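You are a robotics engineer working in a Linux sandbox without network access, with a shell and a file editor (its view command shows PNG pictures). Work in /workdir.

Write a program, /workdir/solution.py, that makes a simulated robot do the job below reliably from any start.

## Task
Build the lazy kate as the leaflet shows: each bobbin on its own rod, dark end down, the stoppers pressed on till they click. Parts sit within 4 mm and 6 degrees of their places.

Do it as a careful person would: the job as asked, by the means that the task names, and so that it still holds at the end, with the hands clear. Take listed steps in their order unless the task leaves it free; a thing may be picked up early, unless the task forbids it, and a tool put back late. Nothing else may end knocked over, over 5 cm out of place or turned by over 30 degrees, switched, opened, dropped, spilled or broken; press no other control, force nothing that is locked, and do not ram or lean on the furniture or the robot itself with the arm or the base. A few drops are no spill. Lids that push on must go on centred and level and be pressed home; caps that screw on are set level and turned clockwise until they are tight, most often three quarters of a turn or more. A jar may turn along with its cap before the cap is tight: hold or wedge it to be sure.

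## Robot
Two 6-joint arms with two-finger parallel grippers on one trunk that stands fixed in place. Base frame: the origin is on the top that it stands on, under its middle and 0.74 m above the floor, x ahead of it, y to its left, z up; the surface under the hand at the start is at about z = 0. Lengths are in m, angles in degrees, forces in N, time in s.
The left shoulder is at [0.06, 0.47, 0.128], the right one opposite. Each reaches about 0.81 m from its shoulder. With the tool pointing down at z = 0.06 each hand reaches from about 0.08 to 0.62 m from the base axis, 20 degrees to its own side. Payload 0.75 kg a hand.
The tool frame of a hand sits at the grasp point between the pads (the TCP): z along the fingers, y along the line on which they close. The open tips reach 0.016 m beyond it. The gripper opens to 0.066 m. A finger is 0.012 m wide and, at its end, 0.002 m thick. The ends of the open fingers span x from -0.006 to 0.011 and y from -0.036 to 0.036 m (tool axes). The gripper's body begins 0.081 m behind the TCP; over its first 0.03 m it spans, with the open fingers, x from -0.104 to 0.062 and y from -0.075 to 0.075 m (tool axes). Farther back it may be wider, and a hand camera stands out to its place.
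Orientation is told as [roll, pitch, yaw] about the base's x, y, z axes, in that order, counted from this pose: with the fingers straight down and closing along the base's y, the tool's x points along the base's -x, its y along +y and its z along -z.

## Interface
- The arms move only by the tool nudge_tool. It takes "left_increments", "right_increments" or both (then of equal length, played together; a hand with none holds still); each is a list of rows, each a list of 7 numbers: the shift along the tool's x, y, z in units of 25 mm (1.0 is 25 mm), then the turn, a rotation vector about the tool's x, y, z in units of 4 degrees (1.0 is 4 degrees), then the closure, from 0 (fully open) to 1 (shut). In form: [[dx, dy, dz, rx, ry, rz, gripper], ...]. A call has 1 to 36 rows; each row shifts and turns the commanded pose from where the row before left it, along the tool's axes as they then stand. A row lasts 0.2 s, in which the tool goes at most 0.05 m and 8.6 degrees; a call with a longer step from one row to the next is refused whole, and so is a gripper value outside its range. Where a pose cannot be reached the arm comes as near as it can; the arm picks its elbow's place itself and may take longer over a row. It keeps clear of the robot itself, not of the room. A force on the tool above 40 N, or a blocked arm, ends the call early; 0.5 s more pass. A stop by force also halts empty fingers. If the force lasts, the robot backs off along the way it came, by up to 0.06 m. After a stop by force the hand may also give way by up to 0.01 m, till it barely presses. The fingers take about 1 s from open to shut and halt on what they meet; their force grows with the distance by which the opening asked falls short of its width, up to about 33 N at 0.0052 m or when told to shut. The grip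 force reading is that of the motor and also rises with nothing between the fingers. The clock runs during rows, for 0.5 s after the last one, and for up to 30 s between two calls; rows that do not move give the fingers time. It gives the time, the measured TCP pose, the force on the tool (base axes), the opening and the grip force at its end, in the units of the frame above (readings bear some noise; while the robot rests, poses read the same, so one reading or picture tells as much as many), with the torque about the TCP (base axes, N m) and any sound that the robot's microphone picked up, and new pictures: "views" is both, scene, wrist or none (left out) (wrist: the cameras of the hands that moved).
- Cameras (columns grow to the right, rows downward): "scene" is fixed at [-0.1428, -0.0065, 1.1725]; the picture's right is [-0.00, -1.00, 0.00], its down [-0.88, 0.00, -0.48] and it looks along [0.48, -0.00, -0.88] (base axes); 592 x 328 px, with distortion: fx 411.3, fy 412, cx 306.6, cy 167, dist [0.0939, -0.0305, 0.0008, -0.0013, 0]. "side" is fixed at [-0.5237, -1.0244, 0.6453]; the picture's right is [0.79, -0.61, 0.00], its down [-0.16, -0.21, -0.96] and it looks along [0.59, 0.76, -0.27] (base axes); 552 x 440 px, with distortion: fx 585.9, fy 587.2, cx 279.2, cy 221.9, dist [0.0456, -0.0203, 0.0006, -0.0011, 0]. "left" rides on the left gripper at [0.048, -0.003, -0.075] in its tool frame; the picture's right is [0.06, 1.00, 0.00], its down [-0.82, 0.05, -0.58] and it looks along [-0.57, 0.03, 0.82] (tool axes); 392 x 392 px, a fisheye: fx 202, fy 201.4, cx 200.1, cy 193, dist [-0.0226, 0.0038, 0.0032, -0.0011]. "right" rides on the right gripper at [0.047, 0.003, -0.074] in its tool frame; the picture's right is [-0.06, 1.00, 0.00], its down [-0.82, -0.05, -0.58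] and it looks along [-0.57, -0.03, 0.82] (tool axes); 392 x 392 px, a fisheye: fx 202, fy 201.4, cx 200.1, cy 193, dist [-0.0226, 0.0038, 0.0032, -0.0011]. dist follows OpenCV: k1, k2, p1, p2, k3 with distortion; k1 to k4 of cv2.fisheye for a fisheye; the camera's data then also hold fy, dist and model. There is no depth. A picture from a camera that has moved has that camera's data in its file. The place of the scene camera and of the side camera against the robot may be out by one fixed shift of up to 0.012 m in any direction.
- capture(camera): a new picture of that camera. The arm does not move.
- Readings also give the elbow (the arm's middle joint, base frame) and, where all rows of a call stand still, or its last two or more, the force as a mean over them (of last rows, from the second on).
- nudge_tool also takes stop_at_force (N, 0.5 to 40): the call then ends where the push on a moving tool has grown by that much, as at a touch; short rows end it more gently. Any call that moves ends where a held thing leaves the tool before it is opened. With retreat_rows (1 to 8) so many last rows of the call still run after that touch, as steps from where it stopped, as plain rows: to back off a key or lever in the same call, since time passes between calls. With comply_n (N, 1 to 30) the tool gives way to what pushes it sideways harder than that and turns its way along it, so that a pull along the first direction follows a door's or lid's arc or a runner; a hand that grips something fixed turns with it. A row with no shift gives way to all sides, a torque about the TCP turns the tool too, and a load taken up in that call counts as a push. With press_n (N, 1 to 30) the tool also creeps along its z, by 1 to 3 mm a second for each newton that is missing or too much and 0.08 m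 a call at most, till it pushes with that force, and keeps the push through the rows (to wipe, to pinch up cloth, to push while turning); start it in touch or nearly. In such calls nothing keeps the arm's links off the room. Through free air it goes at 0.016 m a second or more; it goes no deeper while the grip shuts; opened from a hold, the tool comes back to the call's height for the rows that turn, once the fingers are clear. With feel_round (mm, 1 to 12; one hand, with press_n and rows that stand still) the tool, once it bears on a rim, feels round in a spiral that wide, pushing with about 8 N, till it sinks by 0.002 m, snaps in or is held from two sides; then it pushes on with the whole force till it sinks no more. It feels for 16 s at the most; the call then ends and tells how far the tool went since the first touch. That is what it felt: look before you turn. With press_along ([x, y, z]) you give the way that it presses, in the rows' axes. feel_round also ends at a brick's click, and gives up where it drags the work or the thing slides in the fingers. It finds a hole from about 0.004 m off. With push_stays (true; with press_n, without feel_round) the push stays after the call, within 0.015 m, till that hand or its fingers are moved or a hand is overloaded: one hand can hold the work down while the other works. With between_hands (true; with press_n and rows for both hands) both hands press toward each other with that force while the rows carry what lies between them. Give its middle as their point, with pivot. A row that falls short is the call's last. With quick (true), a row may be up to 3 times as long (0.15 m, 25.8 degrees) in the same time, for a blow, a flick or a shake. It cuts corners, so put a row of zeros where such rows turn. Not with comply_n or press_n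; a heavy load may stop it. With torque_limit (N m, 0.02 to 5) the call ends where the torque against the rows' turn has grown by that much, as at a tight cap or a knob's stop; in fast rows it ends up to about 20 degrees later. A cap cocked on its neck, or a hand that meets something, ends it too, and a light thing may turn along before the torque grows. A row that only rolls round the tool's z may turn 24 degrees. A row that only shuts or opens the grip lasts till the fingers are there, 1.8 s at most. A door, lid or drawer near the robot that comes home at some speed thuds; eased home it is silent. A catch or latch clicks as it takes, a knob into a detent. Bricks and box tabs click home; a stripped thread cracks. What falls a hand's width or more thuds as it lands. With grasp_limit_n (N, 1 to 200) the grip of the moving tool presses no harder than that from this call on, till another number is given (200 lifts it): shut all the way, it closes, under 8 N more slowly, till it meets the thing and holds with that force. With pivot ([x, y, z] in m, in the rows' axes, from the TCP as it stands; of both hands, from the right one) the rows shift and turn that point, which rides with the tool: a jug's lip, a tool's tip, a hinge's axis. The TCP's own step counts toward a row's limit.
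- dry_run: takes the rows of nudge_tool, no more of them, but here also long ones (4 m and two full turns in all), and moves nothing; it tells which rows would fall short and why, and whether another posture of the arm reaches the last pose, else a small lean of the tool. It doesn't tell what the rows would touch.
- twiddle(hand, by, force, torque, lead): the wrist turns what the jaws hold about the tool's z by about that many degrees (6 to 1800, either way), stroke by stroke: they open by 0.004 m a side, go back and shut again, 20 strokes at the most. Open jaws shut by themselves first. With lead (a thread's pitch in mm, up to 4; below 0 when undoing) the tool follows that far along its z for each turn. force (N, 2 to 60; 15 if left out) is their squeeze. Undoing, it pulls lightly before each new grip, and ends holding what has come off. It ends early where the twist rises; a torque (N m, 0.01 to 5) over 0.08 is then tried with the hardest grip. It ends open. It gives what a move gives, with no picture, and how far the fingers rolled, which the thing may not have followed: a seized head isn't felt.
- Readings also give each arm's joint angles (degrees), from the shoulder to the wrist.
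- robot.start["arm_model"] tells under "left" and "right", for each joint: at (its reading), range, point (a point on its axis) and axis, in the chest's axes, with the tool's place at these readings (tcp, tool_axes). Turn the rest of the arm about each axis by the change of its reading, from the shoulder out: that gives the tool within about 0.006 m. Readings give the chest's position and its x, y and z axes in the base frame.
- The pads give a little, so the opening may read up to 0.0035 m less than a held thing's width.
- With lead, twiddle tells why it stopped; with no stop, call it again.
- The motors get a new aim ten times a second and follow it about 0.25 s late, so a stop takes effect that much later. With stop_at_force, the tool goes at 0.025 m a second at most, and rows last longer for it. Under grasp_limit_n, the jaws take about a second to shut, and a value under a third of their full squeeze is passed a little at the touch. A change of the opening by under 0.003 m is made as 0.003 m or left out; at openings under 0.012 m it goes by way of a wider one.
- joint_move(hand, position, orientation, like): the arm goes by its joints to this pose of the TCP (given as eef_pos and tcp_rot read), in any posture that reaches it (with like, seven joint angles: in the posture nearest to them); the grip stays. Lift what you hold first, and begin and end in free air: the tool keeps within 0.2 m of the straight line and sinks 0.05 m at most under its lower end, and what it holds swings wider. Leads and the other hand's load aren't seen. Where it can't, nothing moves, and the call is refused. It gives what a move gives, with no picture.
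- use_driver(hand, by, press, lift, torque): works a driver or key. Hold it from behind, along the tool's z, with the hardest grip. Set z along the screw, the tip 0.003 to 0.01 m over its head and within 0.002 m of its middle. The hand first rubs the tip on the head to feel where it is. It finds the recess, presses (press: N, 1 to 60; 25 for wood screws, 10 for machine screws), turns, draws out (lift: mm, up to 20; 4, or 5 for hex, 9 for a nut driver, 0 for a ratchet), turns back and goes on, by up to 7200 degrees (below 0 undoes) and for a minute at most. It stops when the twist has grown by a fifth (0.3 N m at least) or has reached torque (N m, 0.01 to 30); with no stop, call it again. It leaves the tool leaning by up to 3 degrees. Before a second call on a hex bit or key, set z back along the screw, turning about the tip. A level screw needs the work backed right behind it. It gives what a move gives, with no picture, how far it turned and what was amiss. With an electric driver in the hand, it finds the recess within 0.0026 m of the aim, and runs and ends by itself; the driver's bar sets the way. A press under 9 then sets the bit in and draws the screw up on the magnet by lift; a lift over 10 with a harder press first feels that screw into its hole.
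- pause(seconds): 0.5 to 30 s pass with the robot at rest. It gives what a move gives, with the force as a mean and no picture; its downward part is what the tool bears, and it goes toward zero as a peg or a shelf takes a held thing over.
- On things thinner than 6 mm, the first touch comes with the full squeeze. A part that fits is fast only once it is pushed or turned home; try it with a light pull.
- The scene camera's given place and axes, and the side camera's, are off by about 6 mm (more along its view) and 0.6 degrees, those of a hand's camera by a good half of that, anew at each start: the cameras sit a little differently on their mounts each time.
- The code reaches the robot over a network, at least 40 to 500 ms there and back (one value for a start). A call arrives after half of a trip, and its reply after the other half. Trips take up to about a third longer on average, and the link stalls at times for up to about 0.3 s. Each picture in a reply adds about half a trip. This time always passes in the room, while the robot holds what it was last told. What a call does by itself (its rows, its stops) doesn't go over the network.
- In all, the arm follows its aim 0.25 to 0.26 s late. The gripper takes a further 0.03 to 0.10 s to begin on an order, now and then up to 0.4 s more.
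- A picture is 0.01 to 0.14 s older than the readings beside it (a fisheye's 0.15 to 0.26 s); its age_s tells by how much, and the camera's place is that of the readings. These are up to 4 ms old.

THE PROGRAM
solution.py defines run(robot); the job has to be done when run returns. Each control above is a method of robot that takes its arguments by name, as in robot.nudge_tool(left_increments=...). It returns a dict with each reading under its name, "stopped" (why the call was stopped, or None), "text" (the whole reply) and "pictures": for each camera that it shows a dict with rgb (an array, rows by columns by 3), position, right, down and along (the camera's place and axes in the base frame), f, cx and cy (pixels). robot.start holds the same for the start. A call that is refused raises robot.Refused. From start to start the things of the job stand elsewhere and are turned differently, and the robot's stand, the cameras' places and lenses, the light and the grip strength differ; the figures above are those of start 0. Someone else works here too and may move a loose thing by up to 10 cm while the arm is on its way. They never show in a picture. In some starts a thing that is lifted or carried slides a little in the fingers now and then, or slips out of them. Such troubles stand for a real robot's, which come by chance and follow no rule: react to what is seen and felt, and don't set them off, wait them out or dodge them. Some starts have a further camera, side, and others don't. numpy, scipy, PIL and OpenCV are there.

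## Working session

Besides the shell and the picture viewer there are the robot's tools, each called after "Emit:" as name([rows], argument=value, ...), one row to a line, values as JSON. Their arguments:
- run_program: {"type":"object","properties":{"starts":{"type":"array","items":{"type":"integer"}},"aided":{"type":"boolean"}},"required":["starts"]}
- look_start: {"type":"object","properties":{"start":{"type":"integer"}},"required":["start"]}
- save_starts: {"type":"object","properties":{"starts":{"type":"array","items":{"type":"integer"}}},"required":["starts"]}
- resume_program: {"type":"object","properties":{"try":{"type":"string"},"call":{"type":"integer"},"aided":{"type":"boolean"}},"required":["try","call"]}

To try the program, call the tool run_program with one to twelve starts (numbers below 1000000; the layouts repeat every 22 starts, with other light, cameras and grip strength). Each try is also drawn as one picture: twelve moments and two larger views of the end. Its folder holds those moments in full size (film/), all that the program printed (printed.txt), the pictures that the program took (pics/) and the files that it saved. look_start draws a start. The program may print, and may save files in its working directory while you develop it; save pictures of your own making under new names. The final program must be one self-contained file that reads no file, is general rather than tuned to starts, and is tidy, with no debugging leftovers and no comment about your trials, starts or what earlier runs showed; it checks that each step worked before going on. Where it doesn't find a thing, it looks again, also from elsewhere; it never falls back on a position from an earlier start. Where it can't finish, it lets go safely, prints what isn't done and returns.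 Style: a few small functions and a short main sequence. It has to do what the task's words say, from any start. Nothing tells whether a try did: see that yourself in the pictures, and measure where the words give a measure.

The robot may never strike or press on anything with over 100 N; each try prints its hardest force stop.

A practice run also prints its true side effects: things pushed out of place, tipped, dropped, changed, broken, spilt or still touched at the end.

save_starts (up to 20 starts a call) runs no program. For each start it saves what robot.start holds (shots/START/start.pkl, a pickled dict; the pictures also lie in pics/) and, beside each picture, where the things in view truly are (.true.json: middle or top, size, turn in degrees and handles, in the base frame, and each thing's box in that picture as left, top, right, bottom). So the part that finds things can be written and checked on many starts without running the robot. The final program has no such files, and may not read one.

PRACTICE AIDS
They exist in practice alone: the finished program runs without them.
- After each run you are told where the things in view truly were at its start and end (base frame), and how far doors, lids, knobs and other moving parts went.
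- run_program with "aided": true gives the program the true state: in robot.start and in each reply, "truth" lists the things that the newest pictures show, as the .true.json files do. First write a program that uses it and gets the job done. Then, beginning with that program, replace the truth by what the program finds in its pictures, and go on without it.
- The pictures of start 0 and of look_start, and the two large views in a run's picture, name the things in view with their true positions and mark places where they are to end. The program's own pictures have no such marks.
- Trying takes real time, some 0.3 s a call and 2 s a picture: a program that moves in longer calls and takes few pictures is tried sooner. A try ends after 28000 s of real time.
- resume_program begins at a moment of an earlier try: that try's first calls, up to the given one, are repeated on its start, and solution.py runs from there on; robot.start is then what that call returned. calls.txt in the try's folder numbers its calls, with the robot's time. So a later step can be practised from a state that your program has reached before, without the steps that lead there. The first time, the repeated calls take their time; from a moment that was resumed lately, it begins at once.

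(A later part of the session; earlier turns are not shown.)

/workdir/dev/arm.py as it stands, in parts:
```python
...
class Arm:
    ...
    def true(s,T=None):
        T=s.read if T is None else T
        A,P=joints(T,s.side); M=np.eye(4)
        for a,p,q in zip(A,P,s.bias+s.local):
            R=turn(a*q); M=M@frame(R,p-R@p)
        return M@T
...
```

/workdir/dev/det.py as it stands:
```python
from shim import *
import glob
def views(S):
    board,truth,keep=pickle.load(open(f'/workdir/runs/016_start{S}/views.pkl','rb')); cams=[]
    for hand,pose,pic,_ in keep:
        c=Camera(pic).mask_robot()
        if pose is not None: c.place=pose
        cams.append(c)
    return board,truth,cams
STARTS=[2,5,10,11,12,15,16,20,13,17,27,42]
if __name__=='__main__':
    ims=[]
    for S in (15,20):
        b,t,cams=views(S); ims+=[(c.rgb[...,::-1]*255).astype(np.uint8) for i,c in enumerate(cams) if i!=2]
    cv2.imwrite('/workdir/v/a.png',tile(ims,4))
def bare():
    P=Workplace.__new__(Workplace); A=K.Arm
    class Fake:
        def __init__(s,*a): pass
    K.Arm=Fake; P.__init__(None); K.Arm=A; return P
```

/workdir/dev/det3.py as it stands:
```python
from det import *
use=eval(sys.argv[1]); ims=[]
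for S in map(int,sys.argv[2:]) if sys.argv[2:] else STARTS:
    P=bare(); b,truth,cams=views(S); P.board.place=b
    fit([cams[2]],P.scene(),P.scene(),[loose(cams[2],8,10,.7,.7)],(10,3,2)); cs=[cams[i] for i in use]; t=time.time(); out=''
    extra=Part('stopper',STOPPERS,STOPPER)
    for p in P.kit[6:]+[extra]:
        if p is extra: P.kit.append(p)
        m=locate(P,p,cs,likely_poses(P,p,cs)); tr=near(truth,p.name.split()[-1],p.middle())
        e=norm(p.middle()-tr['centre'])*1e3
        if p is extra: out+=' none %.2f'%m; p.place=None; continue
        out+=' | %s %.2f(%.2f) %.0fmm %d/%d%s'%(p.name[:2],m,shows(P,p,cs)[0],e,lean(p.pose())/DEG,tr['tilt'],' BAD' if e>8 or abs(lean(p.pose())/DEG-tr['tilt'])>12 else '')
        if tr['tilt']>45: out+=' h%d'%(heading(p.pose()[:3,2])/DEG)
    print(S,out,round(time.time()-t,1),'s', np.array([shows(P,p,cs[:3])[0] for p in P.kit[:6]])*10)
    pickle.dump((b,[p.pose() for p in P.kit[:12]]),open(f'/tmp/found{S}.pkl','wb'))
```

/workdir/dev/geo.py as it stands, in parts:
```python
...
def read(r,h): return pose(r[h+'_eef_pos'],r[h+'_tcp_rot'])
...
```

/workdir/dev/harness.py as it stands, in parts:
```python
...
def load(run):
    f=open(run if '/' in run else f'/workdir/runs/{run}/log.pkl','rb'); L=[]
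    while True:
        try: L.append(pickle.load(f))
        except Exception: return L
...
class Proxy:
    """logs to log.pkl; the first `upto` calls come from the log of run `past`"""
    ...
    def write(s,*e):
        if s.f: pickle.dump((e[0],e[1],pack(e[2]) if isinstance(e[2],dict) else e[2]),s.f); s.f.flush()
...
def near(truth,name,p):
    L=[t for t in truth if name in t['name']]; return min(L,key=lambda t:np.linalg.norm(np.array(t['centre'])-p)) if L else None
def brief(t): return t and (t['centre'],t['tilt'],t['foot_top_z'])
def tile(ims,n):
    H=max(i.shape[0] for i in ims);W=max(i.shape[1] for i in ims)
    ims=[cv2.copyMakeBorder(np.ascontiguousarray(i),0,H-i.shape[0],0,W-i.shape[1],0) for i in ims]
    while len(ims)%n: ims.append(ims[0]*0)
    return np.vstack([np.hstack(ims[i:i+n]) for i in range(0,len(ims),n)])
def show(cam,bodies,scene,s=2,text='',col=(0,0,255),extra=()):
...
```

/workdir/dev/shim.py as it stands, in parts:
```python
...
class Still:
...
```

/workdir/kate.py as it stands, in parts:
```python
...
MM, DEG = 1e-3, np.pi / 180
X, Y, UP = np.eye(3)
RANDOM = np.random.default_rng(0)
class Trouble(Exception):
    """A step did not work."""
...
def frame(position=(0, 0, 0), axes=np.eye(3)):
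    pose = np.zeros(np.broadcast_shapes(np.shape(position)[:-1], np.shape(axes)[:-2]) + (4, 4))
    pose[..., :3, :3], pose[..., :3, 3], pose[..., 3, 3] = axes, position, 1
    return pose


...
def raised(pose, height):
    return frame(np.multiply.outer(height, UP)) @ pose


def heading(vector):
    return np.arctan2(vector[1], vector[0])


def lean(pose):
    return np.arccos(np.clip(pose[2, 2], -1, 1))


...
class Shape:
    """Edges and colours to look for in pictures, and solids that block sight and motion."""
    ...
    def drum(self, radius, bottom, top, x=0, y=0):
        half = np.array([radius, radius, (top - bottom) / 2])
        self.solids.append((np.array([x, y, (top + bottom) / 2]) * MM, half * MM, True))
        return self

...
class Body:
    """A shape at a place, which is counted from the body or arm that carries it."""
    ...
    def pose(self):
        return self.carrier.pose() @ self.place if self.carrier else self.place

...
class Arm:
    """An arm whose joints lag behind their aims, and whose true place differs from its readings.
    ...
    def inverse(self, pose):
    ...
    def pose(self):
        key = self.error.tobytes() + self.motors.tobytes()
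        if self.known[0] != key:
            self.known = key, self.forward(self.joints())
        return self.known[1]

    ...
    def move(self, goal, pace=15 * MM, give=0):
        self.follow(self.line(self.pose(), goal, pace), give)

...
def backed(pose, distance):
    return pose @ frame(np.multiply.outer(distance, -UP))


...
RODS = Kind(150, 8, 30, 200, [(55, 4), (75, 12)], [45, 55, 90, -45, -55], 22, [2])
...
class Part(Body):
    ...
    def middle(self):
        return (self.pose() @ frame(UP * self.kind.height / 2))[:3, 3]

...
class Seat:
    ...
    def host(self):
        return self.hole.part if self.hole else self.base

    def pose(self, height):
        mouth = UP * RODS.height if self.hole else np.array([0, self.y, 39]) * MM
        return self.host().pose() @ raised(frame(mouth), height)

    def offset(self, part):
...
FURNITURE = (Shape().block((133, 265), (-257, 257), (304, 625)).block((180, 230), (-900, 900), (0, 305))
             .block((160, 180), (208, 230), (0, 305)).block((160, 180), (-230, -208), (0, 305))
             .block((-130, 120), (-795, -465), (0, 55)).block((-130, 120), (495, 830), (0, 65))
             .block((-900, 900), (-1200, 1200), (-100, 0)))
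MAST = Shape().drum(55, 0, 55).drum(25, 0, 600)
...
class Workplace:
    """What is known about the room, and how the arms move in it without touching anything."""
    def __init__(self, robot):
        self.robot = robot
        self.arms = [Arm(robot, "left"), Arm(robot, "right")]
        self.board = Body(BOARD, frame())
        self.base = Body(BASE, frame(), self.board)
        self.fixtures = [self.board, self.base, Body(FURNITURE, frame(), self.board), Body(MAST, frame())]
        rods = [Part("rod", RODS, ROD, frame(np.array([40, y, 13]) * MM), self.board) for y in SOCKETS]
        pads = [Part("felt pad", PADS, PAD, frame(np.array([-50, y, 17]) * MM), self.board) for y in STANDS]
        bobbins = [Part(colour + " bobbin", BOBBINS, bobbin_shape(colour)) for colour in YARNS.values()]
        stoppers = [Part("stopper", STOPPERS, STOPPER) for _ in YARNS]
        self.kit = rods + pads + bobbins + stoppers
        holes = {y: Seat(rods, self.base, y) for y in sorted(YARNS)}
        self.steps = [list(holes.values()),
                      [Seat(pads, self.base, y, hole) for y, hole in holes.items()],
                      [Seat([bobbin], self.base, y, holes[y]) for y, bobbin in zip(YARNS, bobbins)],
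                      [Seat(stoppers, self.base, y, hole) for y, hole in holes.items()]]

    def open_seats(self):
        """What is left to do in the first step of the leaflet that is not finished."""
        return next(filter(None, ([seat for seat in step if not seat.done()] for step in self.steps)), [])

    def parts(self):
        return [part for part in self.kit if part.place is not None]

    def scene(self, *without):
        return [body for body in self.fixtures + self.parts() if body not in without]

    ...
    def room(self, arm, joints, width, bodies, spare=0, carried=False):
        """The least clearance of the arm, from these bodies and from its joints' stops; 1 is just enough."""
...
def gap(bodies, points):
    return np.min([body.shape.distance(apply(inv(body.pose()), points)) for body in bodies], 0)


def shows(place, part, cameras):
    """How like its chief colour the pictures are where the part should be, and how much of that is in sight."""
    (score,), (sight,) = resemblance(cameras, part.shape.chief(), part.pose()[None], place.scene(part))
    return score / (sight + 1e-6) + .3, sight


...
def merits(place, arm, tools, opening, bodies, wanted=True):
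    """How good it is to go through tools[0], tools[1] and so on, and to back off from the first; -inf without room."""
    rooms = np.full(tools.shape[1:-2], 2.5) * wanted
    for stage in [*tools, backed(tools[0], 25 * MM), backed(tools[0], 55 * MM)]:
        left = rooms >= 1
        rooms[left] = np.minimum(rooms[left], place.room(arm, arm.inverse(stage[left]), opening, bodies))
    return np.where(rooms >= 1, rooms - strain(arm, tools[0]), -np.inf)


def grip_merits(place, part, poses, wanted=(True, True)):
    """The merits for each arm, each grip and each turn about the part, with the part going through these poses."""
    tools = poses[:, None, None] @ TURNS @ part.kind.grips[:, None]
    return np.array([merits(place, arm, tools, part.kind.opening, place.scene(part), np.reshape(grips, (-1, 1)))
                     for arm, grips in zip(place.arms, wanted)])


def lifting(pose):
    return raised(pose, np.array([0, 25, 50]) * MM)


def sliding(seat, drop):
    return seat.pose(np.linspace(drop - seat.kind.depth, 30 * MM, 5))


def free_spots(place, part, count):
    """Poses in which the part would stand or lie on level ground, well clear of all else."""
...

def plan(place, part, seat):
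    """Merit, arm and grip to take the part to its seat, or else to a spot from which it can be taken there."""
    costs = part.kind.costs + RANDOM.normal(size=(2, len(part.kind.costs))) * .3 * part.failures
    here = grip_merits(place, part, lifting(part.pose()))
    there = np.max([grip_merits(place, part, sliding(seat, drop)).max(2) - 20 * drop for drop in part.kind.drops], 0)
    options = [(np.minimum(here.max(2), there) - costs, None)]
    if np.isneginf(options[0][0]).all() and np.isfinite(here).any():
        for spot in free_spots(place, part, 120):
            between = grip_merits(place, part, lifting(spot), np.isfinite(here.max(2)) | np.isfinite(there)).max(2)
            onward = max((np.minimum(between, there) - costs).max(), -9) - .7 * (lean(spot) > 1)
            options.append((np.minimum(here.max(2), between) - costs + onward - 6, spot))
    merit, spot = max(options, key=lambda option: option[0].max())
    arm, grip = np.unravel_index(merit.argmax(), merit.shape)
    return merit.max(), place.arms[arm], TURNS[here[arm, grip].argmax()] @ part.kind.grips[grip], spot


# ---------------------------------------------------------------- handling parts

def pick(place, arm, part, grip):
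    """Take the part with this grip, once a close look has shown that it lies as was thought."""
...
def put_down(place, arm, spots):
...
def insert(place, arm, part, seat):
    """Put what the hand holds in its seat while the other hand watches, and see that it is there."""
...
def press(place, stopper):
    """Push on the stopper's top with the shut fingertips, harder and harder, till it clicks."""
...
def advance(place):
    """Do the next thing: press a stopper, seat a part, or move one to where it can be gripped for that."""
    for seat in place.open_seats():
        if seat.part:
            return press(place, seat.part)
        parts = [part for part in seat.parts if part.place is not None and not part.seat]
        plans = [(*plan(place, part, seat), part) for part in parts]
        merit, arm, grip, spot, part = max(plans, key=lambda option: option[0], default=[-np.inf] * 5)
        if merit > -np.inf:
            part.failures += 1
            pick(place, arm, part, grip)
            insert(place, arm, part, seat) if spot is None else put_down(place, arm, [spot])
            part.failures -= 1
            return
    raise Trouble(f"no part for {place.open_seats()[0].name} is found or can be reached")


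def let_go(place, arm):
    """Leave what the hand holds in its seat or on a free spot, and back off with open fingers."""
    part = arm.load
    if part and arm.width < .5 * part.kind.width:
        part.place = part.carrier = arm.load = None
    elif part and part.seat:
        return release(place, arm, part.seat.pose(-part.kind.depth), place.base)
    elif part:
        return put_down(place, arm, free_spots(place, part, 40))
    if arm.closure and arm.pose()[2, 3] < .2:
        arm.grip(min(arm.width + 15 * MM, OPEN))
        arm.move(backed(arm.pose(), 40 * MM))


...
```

```bash
cd /workdir/dev; python3 det3.py "[0,1,2,3,6]" 16 | cut -c1-150; cat > p2.py <<'E'
from det import *
for S in map(int,sys.argv[1:]):
    r=Still(S); P=Workplace(r); t0=time.time()
    if os.path.exists(f'/tmp/found{S}.pkl'):
        P.board.place,poses=pickle.load(open(f'/tmp/found{S}.pkl','rb'))
        for p,x in zip(P.kit[6:],poses[6:]): p.place=x
    else:
        P.board.place=frame([.325,min(t['centre'][1] for t in r.truth if 'pad' in t['name'])-.17,0])
        B=[t for t in r.truth if 'bobbin' in t['name']]
        for p,t in zip(P.kit[6:],[B[1],B[2],B[0]]+[t for t in r.truth if 'stopper' in t['name']]): p.place=frame(np.array(t['centre'])-UP*p.kind.height/2)
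    out=''
    for n in range(20):
        if not P.open_seats(): break
        for seat in P.open_seats():
            plans=[(*plan(P,p,seat),p) for p in seat.parts if p.place is not None and not p.seat]
            merit,arm,grip,spot,part=max(plans,key=lambda o:o[0],default=[-np.inf]*5)
            if merit>-np.inf: break
        else: out+=' STUCK '+seat.name; break
        tilt=np.degrees(np.arccos(-grip[2,2]))
        out+=' %s%s:%s%d/%.1f'%(part.name[:2],'' if spot is None else '>(%d,%d,%d)'%(*(spot[:2,3]*100),lean(spot)/DEG),arm.hand[0].upper(),round(tilt),merit)
        if spot is None: part.put(seat.pose(-part.kind.depth),P.base); part.seat=seat; seat.part=part; part.clicked=True
        else: part.put(spot)
    print(S,out,'%.0fs'%(time.time()-t0),flush=True)
E
(python3 p2.py 0 1 2 3 4 5 6 7 8 9 10 > /tmp/o1 &  python3 p2.py 11 12 13 14 15 16 17 18 19 20 21 >/tmp/o2; wait); cat /tmp/o1 /tmp/o2 | sed 's/ro:L45\/[12].[0-9] //g'
```

```text
16  | gr 0.99(0.69) 0mm 0/0 | te 0.87(0.71) 1mm 9/10 | or 0.95(0.58) 1mm 0/0 | st 1.22(0.56) 1mm 0/0 | st 1.18(0.53) 0mm 0/0 | st 1.13(0.55) 4mm 179/1
0  fe:L55/1.6 fe:L55/1.6 fe:L55/1.5 gr:L45/2.1 te:R35/1.1 or>(13,-5,0):R35/-1.8 or:L45/2.1 st:R30/2.3 st:L40/2.3 st:R40/2.1 8s
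1  fe:L45/0.9 fe:L55/1.5 fe:L55/1.5 gr:L45/2.1 te:R35/1.9 or>(11,-9,0):R35/-1.9 or:L45/2.1 st:R40/2.4 st:R30/2.2 st:R50/1.8 8s
2  fe:L55/1.6 fe:L55/1.5 fe:L55/1.5 gr:L45/2.1 te:R45/1.1 or>(28,-13,0):R45/-1.8 or:L45/2.1 st:R30/2.3 st:R40/2.1 st:L20/2.0 8s
3  fe:L55/1.1 fe:L55/1.5 fe:L55/1.5 gr:L45/2.1 or:L55/1.8 STUCK the right teal bobbin 3s
4  fe:L55/1.6 fe:L55/1.5 fe:L55/1.5 gr:L45/2.1 te:R45/2.1 or>(30,-15,0):R35/-1.8 or:L45/2.1 st:R40/2.4 st:L30/2.2 st:L30/2.2 8s
5  fe:L55/1.6 fe:L55/1.5 fe:L55/1.5 gr:L45/2.1 te:R55/0.7 or>(33,-21,89):R125/-3.6 or:L55/1.8 st:R30/2.3 st:R30/2.3 st:L30/2.3 7s
6  fe:L55/1.4 fe:L55/1.6 fe:L55/1.5 gr:L45/2.1 te:R45/2.1 or>(25,-18,0):R35/-1.9 or:L45/2.1 st:R40/2.3 st:L20/2.1 st:L40/2.1 8s
7  fe:L50/1.0 fe:L55/1.5 fe:L55/1.5 gr:L45/2.1 te:R45/1.6 or>(29,-16,0):R45/-1.9 or:L45/2.1 st:R40/2.3 st:L40/2.2 st:L30/2.1 8s
8  fe:L50/1.5 fe:L55/1.5 fe:L55/1.5 gr:L45/2.1 te:R45/0.7 or>(27,-15,0):R45/-1.9 or:L45/2.1 st:R30/2.3 st:L30/2.3 st:L30/2.1 8s
9  fe:L55/1.6 fe:L55/1.5 fe:L55/1.5 gr:L45/2.1 or>(30,-17,0):R35/-1.8 or:L45/2.1 STUCK the right teal bobbin 7s
10  fe:L55/1.6 fe:L55/1.5 fe:L55/1.5 gr:L45/2.1 te:R45/0.5 or>(13,-5,0):R45/-1.9 or:L45/2.1 st:L40/2.2 st:L20/2.1 st:L90/1.1 8s
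11  fe:L55/1.6 fe:L55/1.5 fe:L55/1.5 gr:L45/2.1 te:R45/0.8 or>(8,-13,0):R45/-1.9 or:L45/2.1 st:R30/2.3 st:R30/2.3 st:L30/2.2 8s
12  fe:L55/1.6 fe:L55/1.5 fe:L55/1.5 gr:L45/2.1 te:R45/2.1 or>(15,-5,0):R45/-1.8 or:L45/2.1 st:R30/2.3 st:R30/2.2 st:L40/2.1 8s
13  fe:L55/1.6 fe:L55/1.5 fe:L55/1.5 gr:L45/2.1 te:R55/1.9 or>(29,-19,0):R45/-1.9 or:L45/2.1 st:R40/2.1 st:L20/2.1 st:L40/2.1 8s
14  fe:L55/1.1 fe:L55/1.5 fe:L55/1.5 gr:L45/2.1 te:R35/1.0 or>(14,-5,0):R35/-1.8 or:L45/2.1 st:R30/2.3 st:R30/2.2 st:L30/2.2 8s
15  fe:L55/1.6 fe:L55/1.5 fe:L55/1.5 gr:L45/2.1 te:R35/1.9 or>(27,-20,0):R35/-1.8 or:L45/2.1 st:R20/2.1 st:R30/2.1 st:L90/1.1 8s
16  fe:L55/1.6 fe:L55/1.6 fe:L55/1.5 gr:R45/2.0 te>(14,20,0):L45/-3.9 te:R45/2.1 or>(25,-20,0):R45/-1.9 or:L45/2.1 st:R30/2.3 st:L30/2.2 st>(25,30,89):L130/-4.1 st:L50/1.6 30s
17  fe:L55/1.6 fe:L55/1.5 fe:L55/1.5 gr:L45/2.1 te:R35/0.9 or>(13,-5,0):R45/-1.9 or:L45/2.1 st:R30/2.3 st:R40/2.3 st:L40/2.2 8s
18  fe:L55/1.6 fe:L55/1.5 fe:L55/1.5 gr:L45/2.1 or:L55/0.8 te:R45/1.2 st:R30/2.3 st:R40/2.2 st:R50/1.8 4s
19  fe:L50/1.4 fe:L55/1.6 fe:L55/1.5 gr:L45/2.1 te:R35/0.8 or>(16,-1,0):R35/-1.8 or:L45/2.1 st:R40/2.2 st:L40/2.2 st:R40/2.1 9s
20  fe:L55/1.6 fe:L55/1.5 fe:L55/1.5 gr:R55/1.9 or>(10,-11,0):R55/-2.2 or:L45/2.1 STUCK the right teal bobbin 7s
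21  fe:L50/1.0 fe:L55/1.5 fe:L55/1.5 gr:L45/2.1 te:R35/1.7 or>(16,-3,0):R45/-1.8 or:L45/2.1 st:R30/2.3 st:R30/2.2 st:L40/2.1 8s
```

```bash
cd /workdir/dev; cat > p3.py <<'E'
from det import *
for S in range(22):
    r=Still(S); P=Workplace(r)
    if os.path.exists(f'/tmp/found{S}.pkl'):
        P.board.place,poses=pickle.load(open(f'/tmp/found{S}.pkl','rb'))
        for p,x in zip(P.kit[6:],poses[6:]): p.place=x
    else:
        P.board.place=frame([.325,min(t['centre'][1] for t in r.truth if 'pad' in t['name'])-.17,0])
        B=[t for t in r.truth if 'bobbin' in t['name']]
        for p,t in zip(P.kit[6:],[B[1],B[2],B[0]]+[t for t in r.truth if 'stopper' in t['name']]): p.place=frame(np.array(t['centre'])-UP*p.kind.height/2)
    def show_(p):
        tools=lifting(p.pose())[:,None,None]@TURNS@p.kind.grips[:,None]; tools=np.concatenate([tools,[backed(tools[0],d) for d in (.025,.055)]]); o=[]
        for a in P.arms:
            R=P.room(a,a.inverse(tools),p.kind.opening,P.scene(p)).min(0); g,t=np.unravel_index(R.argmax(),R.shape); o.append('%s %.1f g%d az%d'%(a.hand[0],R.max(),g,(heading(tools[0,g,t][:3,2])/DEG)))
        return ' '.join(o)
    te=P.kit[7]; s='%d teal %s %d: '%(S,(inv(P.board.pose())@te.pose())[:2,3]*1e3,lean(te.pose())/DEG)+show_(te)
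    for step in P.steps[:2]:
        for seat,p in zip(step,step[0].parts): p.put(seat.pose(-p.kind.depth),P.base); seat.part=p
    s+=' | rods: '+show_(te)
    P.kit[6].put(P.steps[2][0].pose(-.12)); s+=' | grey: '+show_(te); print(s)
E
python3 p3.py
```

```text
0 teal [ 108. -143.] 0: l 2.9 g0 az-50 r 3.7 g0 az-10 | rods: l 0.5 g4 az-80 r 1.4 g2 az29 | grey: l 0.5 g4 az-80 r 1.4 g2 az29
1 teal [  96. -155.] 0: l 4.4 g0 az-30 r 4.5 g0 az-19 | rods: l 0.6 g4 az-90 r 2.3 g2 az29 | grey: l 0.6 g4 az-90 r 2.3 g2 az29
2 teal [ 135.6 -140.1] 9: l 2.3 g4 az-31 r 3.5 g4 az4 | rods: l 0.4 g1 az-52 r 2.5 g4 az4 | grey: l 0.4 g1 az-52 r 2.5 g4 az4
3 teal [142.   0.] 0: l 2.5 g1 az29 r 2.5 g1 az29 | rods: l 0.3 g0 az40 r 0.5 g0 az50 | grey: l 0.3 g2 az-19 r 0.4 g0 az50
4 teal [  86. -201.] 0: l 4.1 g0 az-59 r 5.1 g0 az-30 | rods: l 0.5 g4 az-90 r 3.3 g2 az0 | grey: l 0.5 g4 az-90 r 3.3 g2 az0
5 teal [111.6 -50.1] 0: l 3.5 g0 az2 r 3.5 g0 az2 | rods: l 0.7 g5 az-77 r 1.4 g5 az72 | grey: l -0.4 g2 az-46 r 1.4 g5 az72
6 teal [  61. -210.] 0: l 1.5 g1 az-69 r 4.6 g2 az70 | rods: l -1.4 g1 az-80 r 4.6 g2 az70 | grey: l -1.0 g3 az-30 r 5.5 g1 az9
7 teal [  90. -116.] 0: l 4.8 g0 az-30 r 4.6 g0 az-30 | rods: l 1.1 g0 az-90 r 2.1 g5 az70 | grey: l 0.2 g2 az-90 r 2.1 g5 az70
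8 teal [100. -73.] 0: l 4.2 g0 az0 r 4.2 g0 az0 | rods: l 0.6 g2 az-59 r 1.2 g1 az70 | grey: l -0.2 g2 az-59 r 1.2 g1 az70
9 teal [144. -76.] 0: l 2.6 g1 az-19 r 2.6 g1 az20 | rods: l 0.6 g0 az-40 r 0.6 g0 az40 | grey: l 0.3 g0 az-50 r 0.6 g0 az40
10 teal [138.  -82.2] 9: l 3.4 g4 az-11 r 3.5 g4 az1 | rods: l 0.5 g1 az-44 r 1.9 g4 az25 | grey: l 0.0 g1 az-44 r 1.9 g4 az25
11 teal [ 127.4 -125.5] 12: l 3.0 g4 az-32 r 4.1 g4 az-6 | rods: l 0.9 g1 az-53 r 2.2 g4 az19 | grey: l 0.9 g1 az-53 r 2.2 g4 az19
12 teal [  76.4 -221.5] 0: l 3.3 g1 az-82 r 4.1 g2 az-22 | rods: l 1.0 g4 az-42 r 4.1 g2 az17 | grey: l 1.0 g4 az-42 r 6.0 g1 az7
13 teal [ 120.3 -211.7] 6: l 1.6 g1 az-57 r 3.6 g4 az-26 | rods: l 0.2 g1 az-67 r 3.0 g4 az-14 | grey: l 0.2 g1 az-67 r 3.0 g4 az-14
14 teal [ 107. -172.] 0: l 2.6 g0 az-59 r 2.0 g0 az-50 | rods: l 1.2 g2 az-59 r 1.5 g2 az-10 | grey: l 1.2 g2 az-59 r 1.5 g2 az-10
15 teal [  94.  -208.4] 0: l 2.9 g0 az-60 r 4.1 g0 az-50 | rods: l 1.2 g0 az-70 r 2.5 g2 az-30 | grey: l 1.2 g0 az-70 r 2.5 g2 az-30
16 teal [137.1  54.5] 9: l 3.4 g4 az7 r 1.4 g4 az31 | rods: l 1.5 g4 az-40 r 0.3 g1 az41 | grey: l 1.5 g4 az-40 r -0.2 g1 az41
17 teal [112.9 -94.6] 0: l 3.5 g0 az1 r 3.5 g0 az1 | rods: l 0.8 g2 az-67 r 1.1 g0 az60 | grey: l 0.8 g2 az-67 r 1.1 g0 az60
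18 teal [ 143. -176.] 0: l 2.4 g1 az-40 r 2.4 g1 az-40 | rods: l 0.4 g0 az-50 r 0.5 g0 az-19 | grey: l 0.4 g0 az-50 r 0.5 g0 az-19
19 teal [ 93. -81.] 0: l 4.7 g0 az-19 r 4.8 g0 az0 | rods: l 0.9 g0 az-90 r 1.3 g1 az70 | grey: l -0.3 g2 az-59 r 1.3 g1 az70
20 teal [111.7  -7.3] 0: l 3.5 g0 az1 r 3.5 g0 az11 | rods: l 0.9 g2 az-68 r 1.0 g2 az60 | grey: l 0.6 g5 az-78 r 0.3 g2 az70
21 teal [ 100. -124.] 0: l 4.2 g0 az-10 r 4.2 g0 az0 | rods: l 1.0 g0 az-80 r 1.8 g2 az50 | grey: l 0.8 g2 az-80 r 1.8 g2 az50
```

```bash
cd /workdir; python3 - <<'E'
def sub(f,a,b):
    s=open(f).read(); assert s.count(a)==1,(f,a,s.count(a)); open(f,'w').write(s.replace(a,b))
sub('src/50_parts.py','''        mouth = UP * RODS.height if self.hole else np.array([0, self.y, 39]) * MM
        return self.host().pose() @ raised(frame(mouth), height)
''','''        """The pose of a part whose lower end is so high above the mouth."""
        if not self.hole:
            return self.base.pose() @ raised(frame(np.array([0, self.y, 39]) * MM), height)
        rod = self.hole.part.pose() if self.hole.part else self.hole.pose(-RODS.depth)
        return rod @ raised(frame(UP * RODS.height), height)
''')
sub('src/60_room.py','''TURNS =''','''COLUMNS = Shape().drum(28, 39, 147).drum(4, 39, 167, 0, -85).drum(4, 39, 167).drum(4, 39, 167, 0, 85)
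TURNS =''')
sub('src/60_room.py','''        self.robot = robot
''','''        self.robot, self.least = robot, 1.
''')
sub('src/60_room.py','''        self.fixtures = [self.board, self.base, Body(FURNITURE, frame(), self.board), Body(MAST, frame())]
''','''        self.columns = Body(COLUMNS, frame(), self.base)
        self.fixtures = [self.board, self.base, Body(FURNITURE, frame(), self.board), Body(MAST, frame())]
''')
f='src/80_skills.py'
sub(f,"left = rooms >= 1","left = rooms >= place.least")
sub(f,"np.where(rooms >= 1,","np.where(rooms >= place.least,")
sub(f,'''def grip_merits(place, part, poses, wanted=(True, True)):''','''def grip_merits(place, part, poses, ahead=(), wanted=(True, True)):''')
sub(f,'''    return np.array([merits(place, arm, tools, part.kind.opening, place.scene(part), np.reshape(grips, (-1, 1)))''','''    return np.array([merits(place, arm, tools, part.kind.opening, [*place.scene(part), *ahead], np.reshape(grips, (-1, 1)))''')
s=open(f).read(); a=s.index('def plan('); b=s.index('# ---------------------------------------------------------------- handling')
s=s[:a]+'''def plan(place, part, seat, ahead=()):
    """Merit, arm and grip to take the part to its seat, or else to a spot from which it can be taken there.

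    With bodies that are still ahead, it is always taken to a spot which they will leave free.
    """
    costs = part.kind.costs + RANDOM.normal(size=(2, len(part.kind.costs))) * .3 * part.failures
    here = grip_merits(place, part, lifting(part.pose()))
    there = np.max([grip_merits(place, part, sliding(seat, drop)).max(2) - 20 * drop for drop in part.kind.drops], 0)
    options = [(np.minimum(here.max(2), -np.inf if ahead else there) - costs, None)]
    if np.isneginf(options[0][0]).all() and np.isfinite(here).any():
        for spot in free_spots(place, part, 120):
            between = grip_merits(place, part, lifting(spot), ahead, np.isfinite(here.max(2)) | np.isfinite(there)).max(2)
            onward = max((np.minimum(between, there) - costs).max(), -9) - .7 * (lean(spot) > 1)
            apart = min(gap(place.scene(part)[4:] + [place.base], spot[None, :3, 3])[0], .12)
            options.append((np.minimum(here.max(2), between) - costs + onward + 8 * apart - 7, spot))
    merit, spot = max(options, key=lambda option: option[0].max())
    arm, grip = np.unravel_index(merit.argmax(), merit.shape)
    return merit.max(), place.arms[arm], TURNS[here[arm, grip].argmax()] @ part.kind.grips[grip], spot


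def next_move(place, seats):
    """Part, seat, arm, grip and spot for the next move. Bobbins that the rods would wall in are fetched first."""
    wishes = [(seat, [part for part in seat.parts if part.place is not None and not part.seat], ()) for seat in seats]
    for seat in place.steps[2] * (seats == place.steps[0]):
        bobbin, ahead = seat.parts[0], [place.columns]
        if bobbin.place is not None and grip_merits(place, bobbin, lifting(bobbin.pose()), ahead).max() < 1.3:
            wishes.insert(0, (seat, [bobbin], ahead))
    for place.least, (seat, parts, ahead) in itertools.product((1, .65, .35), wishes):
        plans = [(*plan(place, part, seat, ahead), part) for part in parts]
        merit, arm, grip, spot, part = max(plans, key=lambda option: option[0], default=[-np.inf] * 5)
        if merit > -np.inf:
            return part, seat, arm, grip, spot
    raise Trouble(f"no part for {seats[0].name} is found or can be reached")


'''+s[b:]
open(f,'w').write(s)
f='src/90_main.py'
s=open(f).read(); a=s.index('    for seat in place.open_seats():'); b=s.index('def let_go')
s=s[:a]+'''    seats = place.open_seats()
    for seat in seats:
        if seat.part:
            return press(place, seat.part)
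    part, seat, arm, grip, spot = next_move(place, seats)
    part.failures += 1
    pick(place, arm, part, grip)
    if spot is None:
        insert(place, arm, part, seat)
    else:
        put_down(place, arm, [spot])
    part.failures -= 1


'''+s[b:]
open(f,'w').write(s)
s=open('dev/p2.py').read(); a=s.index("        for seat in P.open_seats():"); b=s.index("        tilt=")
s=s[:a]+'''        try: part,seat,arm,grip,spot=next_move(P,P.open_seats()); merit=P.least
        except Trouble as e: out+=' STUCK '+str(e); break
'''+s[b:]
open('dev/p2.py','w').write(s)
E
python3 build.py; cd dev; (python3 p2.py 0 1 2 3 4 5 6 7 8 9 10 > /tmp/o1 &  python3 p2.py 11 12 13 14 15 16 17 18 19 20 21 >/tmp/o2; wait); cat /tmp/o1 /tmp/o2 | sed 's/\/1.0//g; s/ro:L45 //g'
cat > shim.py <<'E'
from harness import *
import kate as K
from kate import *
class Still:
    Refused=Exception
    def __init__(s,S):
        import json
        s.start=pickle.load(open(f'/workdir/shots/{S}/start.pkl','rb')); s.truth=json.load(open(f'/workdir/shots/{S}/pics/000_scene.true.json'))['things']
    def joint_move(s,**k): raise Exception()
def spy(robot,out='spy.txt',pics='looks'):
    """write truth next to the estimates, and keep pictures of the looks"""
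    F=open(out,'w') if out else sys.stdout; state={}
    if pics: os.makedirs(pics,exist_ok=True)
    def say(*a): print(f'[{robot.n} {robot.time:.0f}s]',*a,file=F,flush=True)
    def versus(p):
        if p.place is None: return p.name+' lost'
        t=near(robot.truth,p.name.split()[-1],p.middle()); s=f'{p.name} l{lean(p.pose())/DEG:.1f}'
        return s+(f'/{t["tilt"]} e{(p.middle()-t["centre"])*1e3}' if t else '')
    old=Workplace.look; oldfit=K.fit
    def fit(*a,**k): state['fit']=r=oldfit(*a,**k); return r
    K.fit=fit
    def look(s,arms,*parts,**k):
        cams=old(s,arms,*parts,**k); state['P']=s; f=state['fit']
        extra=''
        if state.get('seat') and parts and isinstance(parts[0].carrier,Arm): extra=f"@{(inv(state['seat'].pose(0))@parts[0].pose())[:3,3]*1e3} F{parts[0].carrier.force}"
        say('  look',''.join(a.hand[0] for a in arms),'%d %.2f'%f,'; '.join(versus(p) for p in parts if isinstance(p,Part)),extra)
        if pics: cv2.imwrite(f'{pics}/{robot.n:04d}.jpg',tile([show(c,s.scene(),s.scene(),1.5,f'{robot.n}') for c in cams],len(cams)))
        return cams
    Workplace.look=look
    def wrap(name,before=None,after=None):
        f=getattr(K,name)
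        def g(*a,**k):
            if before: before(*a,**k)
            try: r=f(*a,**k)
            except Trouble as e:
                if not getattr(e,'told',0): say('TROUBLE in',name,e); e.told=1
                raise
            if after: after(r,*a,**k)
            return r
        setattr(K,name,g)
    def picking(P,arm,part,grip):
        state['seat']=None; t=part.pose()@grip; say('PICK',part.name,arm.hand,(part.middle()*1e3).round(),'grip %.0f az %.0f tilt %.0f'%(np.degrees(np.arccos(-grip[2,2])),heading(t[:3,2])/DEG,np.degrees(np.arccos(-t[2,2]))),'least',P.least)
    wrap('pick',picking,lambda r,P,arm,*a:say('  width',arm.width))
    wrap('insert',lambda P,arm,part,seat:(state.update(seat=seat),say('INSERT',seat.name)),lambda r,P,arm,part,seat:say('SEATED',brief(near(robot.truth,part.name.split()[-1],part.middle())),part.clicked))
    wrap('carry',None,lambda r,P,arm,ways:say('  way',r[0],'az %.0f'%(heading(r[1][0][:3,2])/DEG)))
    wrap('put_down',lambda P,arm,spots:(state.update(seat=None),say('PUT',arm.load.name,(spots[0][:3,3]*1e3).round(),round(lean(spots[0])/DEG))))
    wrap('press',lambda P,s:say('PRESS'),lambda r,P,s:say('PRESSED'))
    wrap('survey',lambda P:say('SURVEY'),lambda r,P:say('  found','; '.join(versus(p) for p in P.kit if not p.seat)))
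    wrap('next_move'); wrap('let_go'); wrap('find_board',None,lambda r,P,pic:say('board',r,P.board.place[:2,3]*1e3))
    wrap('locate',None,lambda r,P,p,*a:say('  locate %.2f'%r,versus(p)))
    def judged(r,P,p,cams):
        if sys._getframe(2).f_code.co_name!='locate': say('  judge %.2f'%r,'shows %.2f %.2f'%shows(P,p,cams))
    wrap('judge',None,judged)
    wrap('drop_missing',lambda P,cams:say('  stock',' '.join('%s %.2f/%.1f'%(p.name[:2],*s) for p in P.parts() if not p.seat and (s:=shows(P,p,cams))[1]>.1)))
    oy=Arm.yielding
    def yielding(s,force,point): say('  push',-force[2],'F',s.force); return oy(s,force,point)
    Arm.yielding=yielding
    return state
def dev_run(robot,past=None,upto=10**9):
    import traceback
    robot=Proxy(robot,past,upto); spy(robot)
    try: K.run(robot)
    except Exception: traceback.print_exc(limit=-3,file=sys.stdout)
    print('calls',robot.n,'time',robot.time)
E
cat > ../solution.py <<'E'
import sys, shutil; sys.path.insert(0,'/workdir/dev')
from shim import dev_run
shutil.copy('/workdir/kate.py','kate_used.py')
def run(robot): dev_run(robot)
E
```

```text
0  te>(8,-17,0):L45 fe:L55 fe:L55 fe:L55 gr:L45 te:R45 or>(10,-9,0):R45 or:L45 st:R30 st:L40 st:R40 13s
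1  fe:L45 fe:L55 fe:L55 gr:L45 te:R35 or>(13,-9,0):R35 or:L45 st:R40 st:R30 st:R50 8s
2  fe:L55 fe:L55 fe:L55 gr:L45 te:R45 or>(27,-20,0):R35 or:L45 st:R30 st:R40 st:L20 9s
3  te>(9,23,0):R55 fe:L55 fe:L50 fe:L50 gr:L45 te:R45 or:L55 st:L30 st:R30 st:L20 9s
4  fe:L55 fe:L55 fe:L55 gr:L45 te:R45 or>(28,-20,0):R35 or:L45 st:R40 st:L30 st:L30 9s
5  te>(12,-20,0):L45 fe:L55 fe:L55 fe:L55 gr:L45 te:R45 or>(15,-24,89):R90 or:L55 st:R30 st:R30 st:L30 13s
6  fe:L55 fe:L55 fe:L55 gr:L45 te:R45 or>(15,-19,0):R35 or:L45 st:R40 st:L20 st:L40 9s
7  fe:L50 fe:L55 fe:L55 gr:L45 te:R45 or>(29,-19,0):R45 or:L45 st:R40 st:L40 st:L30 8s
8  te>(15,-19,0):L45 fe:L50 fe:L55 fe:L55 gr:L45 te:R45 or>(28,-18,0):R45 or:L45 st:R30 st:L30 st:L30 13s
9  te>(8,-21,0):L55 fe:L55 fe:L55 fe:L55 gr:L45 te:R45 or>(10,-15,0):R45 or:L45 st:R30 st:L30 st:R50 13s
10  fe:L55 fe:L55 fe:L55 gr:L45 te:R45 or>(10,-9,0):R45 or:L45 st:L40 st:L20 st:L90 8s
11  fe:L55 fe:L55 fe:L55 gr:L45 te:R45 or>(26,-20,0):R45 or:L45 st:R30 st:R30 st:L30 8s
12  fe:L55 fe:L55 fe:L55 gr:L45 te:R45 or>(28,-19,0):R45 or:L45 st:R30 st:R30 st:L40 9s
13  fe:L55 fe:L55 fe:L55 gr:L45 te:R55 or>(29,-19,0):R45 or:L45 st:R40 st:L20 st:L40 9s
14  te>(15,-18,0):L45 fe:L55 fe:L55 fe:L55 gr:L45 te:R45 or>(28,-19,0):R35 or:L45 st:R30 st:R30 st:L30 13s
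15  fe:L55 fe:L55 fe:L55 gr:L45 te:R35 or>(15,-19,0):R35 or:L45 st:R20 st:R30 st:L90 9s
16  te>(10,20,0):L45 fe:L55 fe:L50 fe:L50 gr:R45 te:R45 or>(14,-22,0):R45 or:L45 st:R30 st:L30 st>(28,-27,89):R130 st:R50 33s
17  te>(9,-20,0):L45 fe:L55 fe:L55 fe:L55 gr:L45 te:R45 or>(8,-8,0):R45 or:L45 st:R30 st:R40 st:L40 13s
18  te>(8,22,0):R55 fe:L55 fe:L50 fe:L50 gr:L45 te:R45 or>(13,-4,0):R35 or:L45 st:R30 st:R40 st:R50 13s
19  te>(12,18,0):R35 fe:L50 fe:L55 fe:L50 gr:L45 te:R45 or>(10,-21,0):R45 or:L45 st:R40 st:L40 st:R40 13s
20  te>(9,21,0):R45 fe:L55 fe:L50 fe:L50 gr:R55 te:R45 or>(10,-17,0):R55 or:L45 st:R30 st:L30 st:R50 12s
21  fe:L50 fe:L55 fe:L55 gr:L45 te:R35 or>(11,-7,0):R45 or:L45 st:R30 st:R30 st:L40 8s
```

Emit:
run_program(starts=[0,1,3,5,7,10,12,15,16,18,19,20], aided=true)

```text
start 0: the program ran to its end; ended at 218 s after 50 calls; force stops 1, the hardest at 47 N; side effects: kate rod0 is still touched; picture: runs/017_start0/film.png
truly, at the start (base frame, m): steel rod middle [0.365, 0.205, 0.088], turned -90.0 degrees; felt brake pad middle [0.275, 0.19, 0.021], turned -90.0 degrees; spinning bobbin middle [0.391, -0.256, 0.059], turned 178.0 degrees; steel rod middle [0.365, 0.26, 0.088], turned -90.0 degrees; felt brake pad middle [0.275, 0.258, 0.021], turned -90.0 degrees; spinning bobbin middle [0.233, -0.207, 0.059], turned 131.0 degrees; steel rod middle [0.365, 0.315, 0.088], turned -90.0 degrees; felt brake pad middle [0.275, 0.326, 0.021], turned -90.0 degrees; spinning bobbin middle [0.433, -0.123, 0.059], turned -177.0 degrees; wooden stopper middle [0.103, 0.077, 0.013], turned -178.0 degrees; wooden stopper middle [0.238, -0.106, 0.022], turned -93.0 degrees; wooden stopper middle [0.17, 0.029, 0.013], turned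 54.0 degrees; napkin basket middle [0.32, -0.61, 0.025], turned -90.0 degrees; yellow t-shirt middle [0.324, 0.684, 0.039], its own corners (two of the hem, then the upper outer ends) [[0.265, 0.678, 0.006], [0.306, 0.683, 0.005], [0.361, 0.586, 0.005], [0.278, 0.76, 0.005]], the middle of its top edge [0.417, 0.677, 0.005], 20% lying open; shirt basket middle [0.32, 0.682, 0.025], turned -90.0 degrees; button coverer lever middle [0.723, 0.64, 0.346], turned to -0.0 degrees (shut 0.0, open 75.0)
truly, at the end (base frame, m): steel rod middle [0.326, -0.066, 0.143], turned -140.0 degrees; felt brake pad middle [0.275, 0.19, 0.021], turned -90.0 degrees; spinning bobbin middle [0.391, -0.256, 0.059], turned 178.0 degrees; steel rod middle [0.365, 0.26, 0.088], turned -90.0 degrees; felt brake pad middle [0.275, 0.258, 0.021], turned -90.0 degrees; spinning bobbin middle [0.234, -0.207, 0.059], turned 133.0 degrees; steel rod middle [0.365, 0.315, 0.088], turned -90.0 degrees; felt brake pad middle [0.275, 0.326, 0.021], turned -90.0 degrees; spinning bobbin middle [0.433, -0.123, 0.059], turned -177.0 degrees; wooden stopper middle [0.103, 0.077, 0.013], turned -178.0 degrees; wooden stopper middle [0.238, -0.106, 0.022], turned -93.0 degrees; wooden stopper middle [0.17, 0.029, 0.013], turned 54.0 degrees; lazy kate base middle [0.325, 0.02, 0.024], turned -90.0 degrees; lazy kate board middle [0.325, 0.02, 0.016], turned -90.0 degrees; leaflet middle [0.528, 0.006, 0.473], turned -89.0 degrees; weaving frame board middle [0.195, 0.02, -0.287], turned -90.0 degrees
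truly, parts that move: button coverer lever turns from 0 (shut) to 75 (open) degrees: -0 at the start, -0 to -0 on the way, -0 at the end
Trying again, as the right arm was stopped: stopped in row 31 (right hand): the force on the tool passed its limit at 47 N (the readings are from after the stop); the commanded pose is now the measured one.
Traceback (most recent call last):
  File "/workdir/kate.py", line 778, in travel
    return arm.follow(np.vstack([arm.swing(a, b) for a, b in zip(route, route[1:])]))
           ~~~~~~~~~~^^^^^^^^^^^^^^^^^^^^^^^^^^^^^^^^^^^^^^^^^^^^^^^^^^^^^^^^^^^^^^^^
  File "/workdir/kate.py", line 581, in follow
    self.send(rows, **options)
    ~~~~~~~~~^^^^^^^^^^^^^^^^^
  File "/workdir/kate.py", line 593, in send
    raise Trouble(f"the {self.hand} arm was stopped: {reason}")
kate.Trouble: the right arm was stopped: stopped in row 31 (right hand): the force on the tool passed its limit at 47 N (the readings are from after the stop); the commanded pose is now the measured one

During handling of the above exception, another exception occurred:

Traceback (most recent call last):
  File "/workdir/kate.py", line 1141, in put_down
    spot = spots[carry(place, arm, np.array([lifting(spot) for spot in spots]))[0]]
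                 ~~~~~^^^^^^^^^^^^^^^^^^^^^^^^^^^^^^^^^^^^^^^^^^^^^^^^^^^^^^^^^
  File "/workdir/dev/shim.py", line 34, in g
    try: r=f(*a,**k)
           ~^^^^^^^^
  File "/workdir/kate.py", line 1125, in carry
    raise Trouble(f"there is no room to set the {part.name} down as it is held")
kate.Trouble: there is no room to set the rod down as it is held
calls 50 time 217.9

start 1: the program ran to its end; ended at 554 s after 170 calls; force stops 0; side effects: kate rod1 is still touched; kate rod0 is still touched; picture: runs/017_start1/film.png
truly, at the start (base frame, m): steel rod middle [0.365, 0.255, 0.088], turned -90.0 degrees; felt brake pad middle [0.275, 0.24, 0.021], turned -90.0 degrees; spinning bobbin middle [0.336, -0.258, 0.059], turned 51.0 degrees; steel rod middle [0.365, 0.31, 0.088], turned -90.0 degrees; felt brake pad middle [0.275, 0.308, 0.021], turned -90.0 degrees; spinning bobbin middle [0.223, -0.082, 0.059], turned 11.0 degrees; steel rod middle [0.365, 0.365, 0.088], turned -90.0 degrees; felt brake pad middle [0.275, 0.376, 0.021], turned -90.0 degrees; spinning bobbin middle [0.421, -0.085, 0.059], turned 88.0 degrees; wooden stopper middle [0.134, 0.159, 0.013], turned 68.0 degrees; wooden stopper middle [0.146, 0.035, 0.013], turned -14.0 degrees; wooden stopper middle [0.3, -0.106, 0.022], turned 107.0 degrees; napkin basket middle [0.32, -0.56, 0.025], turned -90.0 degrees; yellow t-shirt middle [0.324, 0.734, 0.039], its own corners (two of the hem, then the upper outer ends) [[0.265, 0.728, 0.006], [0.306, 0.733, 0.005], [0.361, 0.636, 0.005], [0.278, 0.81, 0.005]], the middle of its top edge [0.417, 0.727, 0.005], 20% lying open; shirt basket middle [0.32, 0.732, 0.025], turned -90.0 degrees; snap tube middle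 [0.77, 0.515, 0.326], turned -153.0 degrees
truly, at the end (base frame, m): steel rod middle [0.34, -0.021, 0.096], turned 165.0 degrees; felt brake pad middle [0.276, 0.239, 0.021], turned -90.0 degrees; spinning bobbin middle [0.337, -0.259, 0.059], turned 51.0 degrees; steel rod middle [0.326, -0.033, 0.117], turned 174.0 degrees; felt brake pad middle [0.276, 0.307, 0.021], turned -90.0 degrees; spinning bobbin middle [0.155, -0.045, 0.026], turned 81.0 degrees; steel rod middle [0.366, 0.364, 0.088], turned -90.0 degrees; felt brake pad middle [0.276, 0.375, 0.021], turned -90.0 degrees; spinning bobbin middle [0.422, -0.085, 0.059], turned 88.0 degrees; wooden stopper middle [0.134, 0.159, 0.013], turned 68.0 degrees; wooden stopper middle [0.146, 0.035, 0.013], turned -14.0 degrees; wooden stopper middle [0.301, -0.107, 0.022], turned 107.0 degrees; lazy kate base middle [0.327, 0.069, 0.029], turned -90.0 degrees; lazy kate board middle [0.326, 0.069, 0.016], turned -90.0 degrees; weaving frame board middle [0.195, 0.07, -0.287], turned -90.0 degrees; leaflet middle [0.52, 0.07, 0.473], turned -91.0 degrees
Trying again, as the rod is not in its seat.
Trying again, as the rod does not go in.
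Traceback (most recent call last):
  File "/workdir/dev/shim.py", line 34, in g
    try: r=f(*a,**k)
           ~^^^^^^^^
  File "/workdir/kate.py", line 1193, in insert
    thread(place, arm, part, seat)
    ~~~~~~^^^^^^^^^^^^^^^^^^^^^^^^
  File "/workdir/kate.py", line 1168, in thread
    raise Trouble(f"the {part.name} does not go in")
kate.Trouble: the rod does not go in

During handling of the above exception, another exception occurred:

Traceback (most recent call last):
  File "/workdir/kate.py", line 1141, in put_down
    spot = spots[carry(place, arm, np.array([lifting(spot) for spot in spots]))[0]]
                 ~~~~~^^^^^^^^^^^^^^^^^^^^^^^^^^^^^^^^^^^^^^^^^^^^^^^^^^^^^^^^^
  File "/workdir/dev/shim.py", line 34, in g
    try: r=f(*a,**k)
           ~^^^^^^^^
  File "/workdir/kate.py", line 1125, in carry
    raise Trouble(f"there is no room to set the {part.name} down as it is held")
kate.Trouble: there is no room to set the rod down as it is held
calls 170 time 554.1

start 3: the program ran to its end; ended at 207 s after 51 calls; force stops 1, the hardest at 50 N; side effects: kate rod0 is still touched; picture: runs/017_start3/film.png
truly, at the start (base frame, m): steel rod middle [0.365, 0.255, 0.088], turned -90.0 degrees; felt brake pad middle [0.275, 0.24, 0.021], turned -90.0 degrees; spinning bobbin middle [0.345, -0.196, 0.059], turned 149.0 degrees; steel rod middle [0.365, 0.31, 0.088], turned -90.0 degrees; felt brake pad middle [0.275, 0.308, 0.021], turned -90.0 degrees; spinning bobbin middle [0.224, -0.117, 0.059], turned 61.0 degrees; steel rod middle [0.365, 0.365, 0.088], turned -90.0 degrees; felt brake pad middle [0.275, 0.376, 0.021], turned -90.0 degrees; spinning bobbin middle [0.467, 0.07, 0.055], turned 8.0 degrees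; wooden stopper middle [0.178, 0.138, 0.013], turned 151.0 degrees; wooden stopper middle [0.219, 0.045, 0.022], turned 94.0 degrees; wooden stopper middle [0.217, -0.031, 0.022], turned -153.0 degrees; napkin basket middle [0.32, -0.56, 0.025], turned -90.0 degrees; leaflet middle [0.522, 0.083, 0.473], turned -92.0 degrees; lazy kate base middle [0.325, 0.07, 0.024], turned -90.0 degrees; lazy kate board middle [0.325, 0.07, 0.016], turned -90.0 degrees
truly, at the end (base frame, m): steel rod middle [0.324, -0.016, 0.142], turned -141.0 degrees; felt brake pad middle [0.275, 0.24, 0.021], turned -90.0 degrees; spinning bobbin middle [0.345, -0.196, 0.059], turned 149.0 degrees; steel rod middle [0.365, 0.31, 0.088], turned -90.0 degrees; felt brake pad middle [0.275, 0.308, 0.021], turned -90.0 degrees; spinning bobbin middle [0.224, -0.117, 0.059], turned 61.0 degrees; steel rod middle [0.365, 0.365, 0.088], turned -90.0 degrees; felt brake pad middle [0.275, 0.376, 0.021], turned -90.0 degrees; spinning bobbin middle [0.467, 0.07, 0.055], turned 8.0 degrees; wooden stopper middle [0.178, 0.138, 0.013], turned 151.0 degrees; wooden stopper middle [0.219, 0.045, 0.022], turned 94.0 degrees; wooden stopper middle [0.217, -0.031, 0.022], turned -153.0 degrees; lazy kate base middle [0.325, 0.07, 0.024], turned -90.0 degrees; lazy kate board middle [0.325, 0.07, 0.016], turned -90.0 degrees; leaflet middle [0.522, 0.083, 0.473], turned -92.0 degrees; weaving frame board middle [0.195, 0.07, -0.287], turned -90.0 degrees
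Trying again, as the right arm was stopped: stopped in row 25 (right hand): the force on the tool passed its limit at 50 N (the readings are from after the stop); the commanded pose is now the measured one.
Traceback (most recent call last):
  File "/workdir/kate.py", line 778, in travel
    return arm.follow(np.vstack([arm.swing(a, b) for a, b in zip(route, route[1:])]))
           ~~~~~~~~~~^^^^^^^^^^^^^^^^^^^^^^^^^^^^^^^^^^^^^^^^^^^^^^^^^^^^^^^^^^^^^^^^
  File "/workdir/kate.py", line 581, in follow
    self.send(rows, **options)
    ~~~~~~~~~^^^^^^^^^^^^^^^^^
  File "/workdir/kate.py", line 593, in send
    raise Trouble(f"the {self.hand} arm was stopped: {reason}")
kate.Trouble: the right arm was stopped: stopped in row 25 (right hand): the force on the tool passed its limit at 50 N (the readings are from after the stop); the commanded pose is now the measured one

During handling of the above exception, another exception occurred:

Traceback (most recent call last):
  File "/workdir/kate.py", line 1141, in put_down
    spot = spots[carry(place, arm, np.array([lifting(spot) for spot in spots]))[0]]
                 ~~~~~^^^^^^^^^^^^^^^^^^^^^^^^^^^^^^^^^^^^^^^^^^^^^^^^^^^^^^^^^
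  File "/workdir/dev/shim.py", line 34, in g
    try: r=f(*a,**k)
           ~^^^^^^^^
  File "/workdir/kate.py", line 1125, in carry
    raise Trouble(f"there is no room to set the {part.name} down as it is held")
kate.Trouble: there is no room to set the rod down as it is held
calls 51 time 207.1

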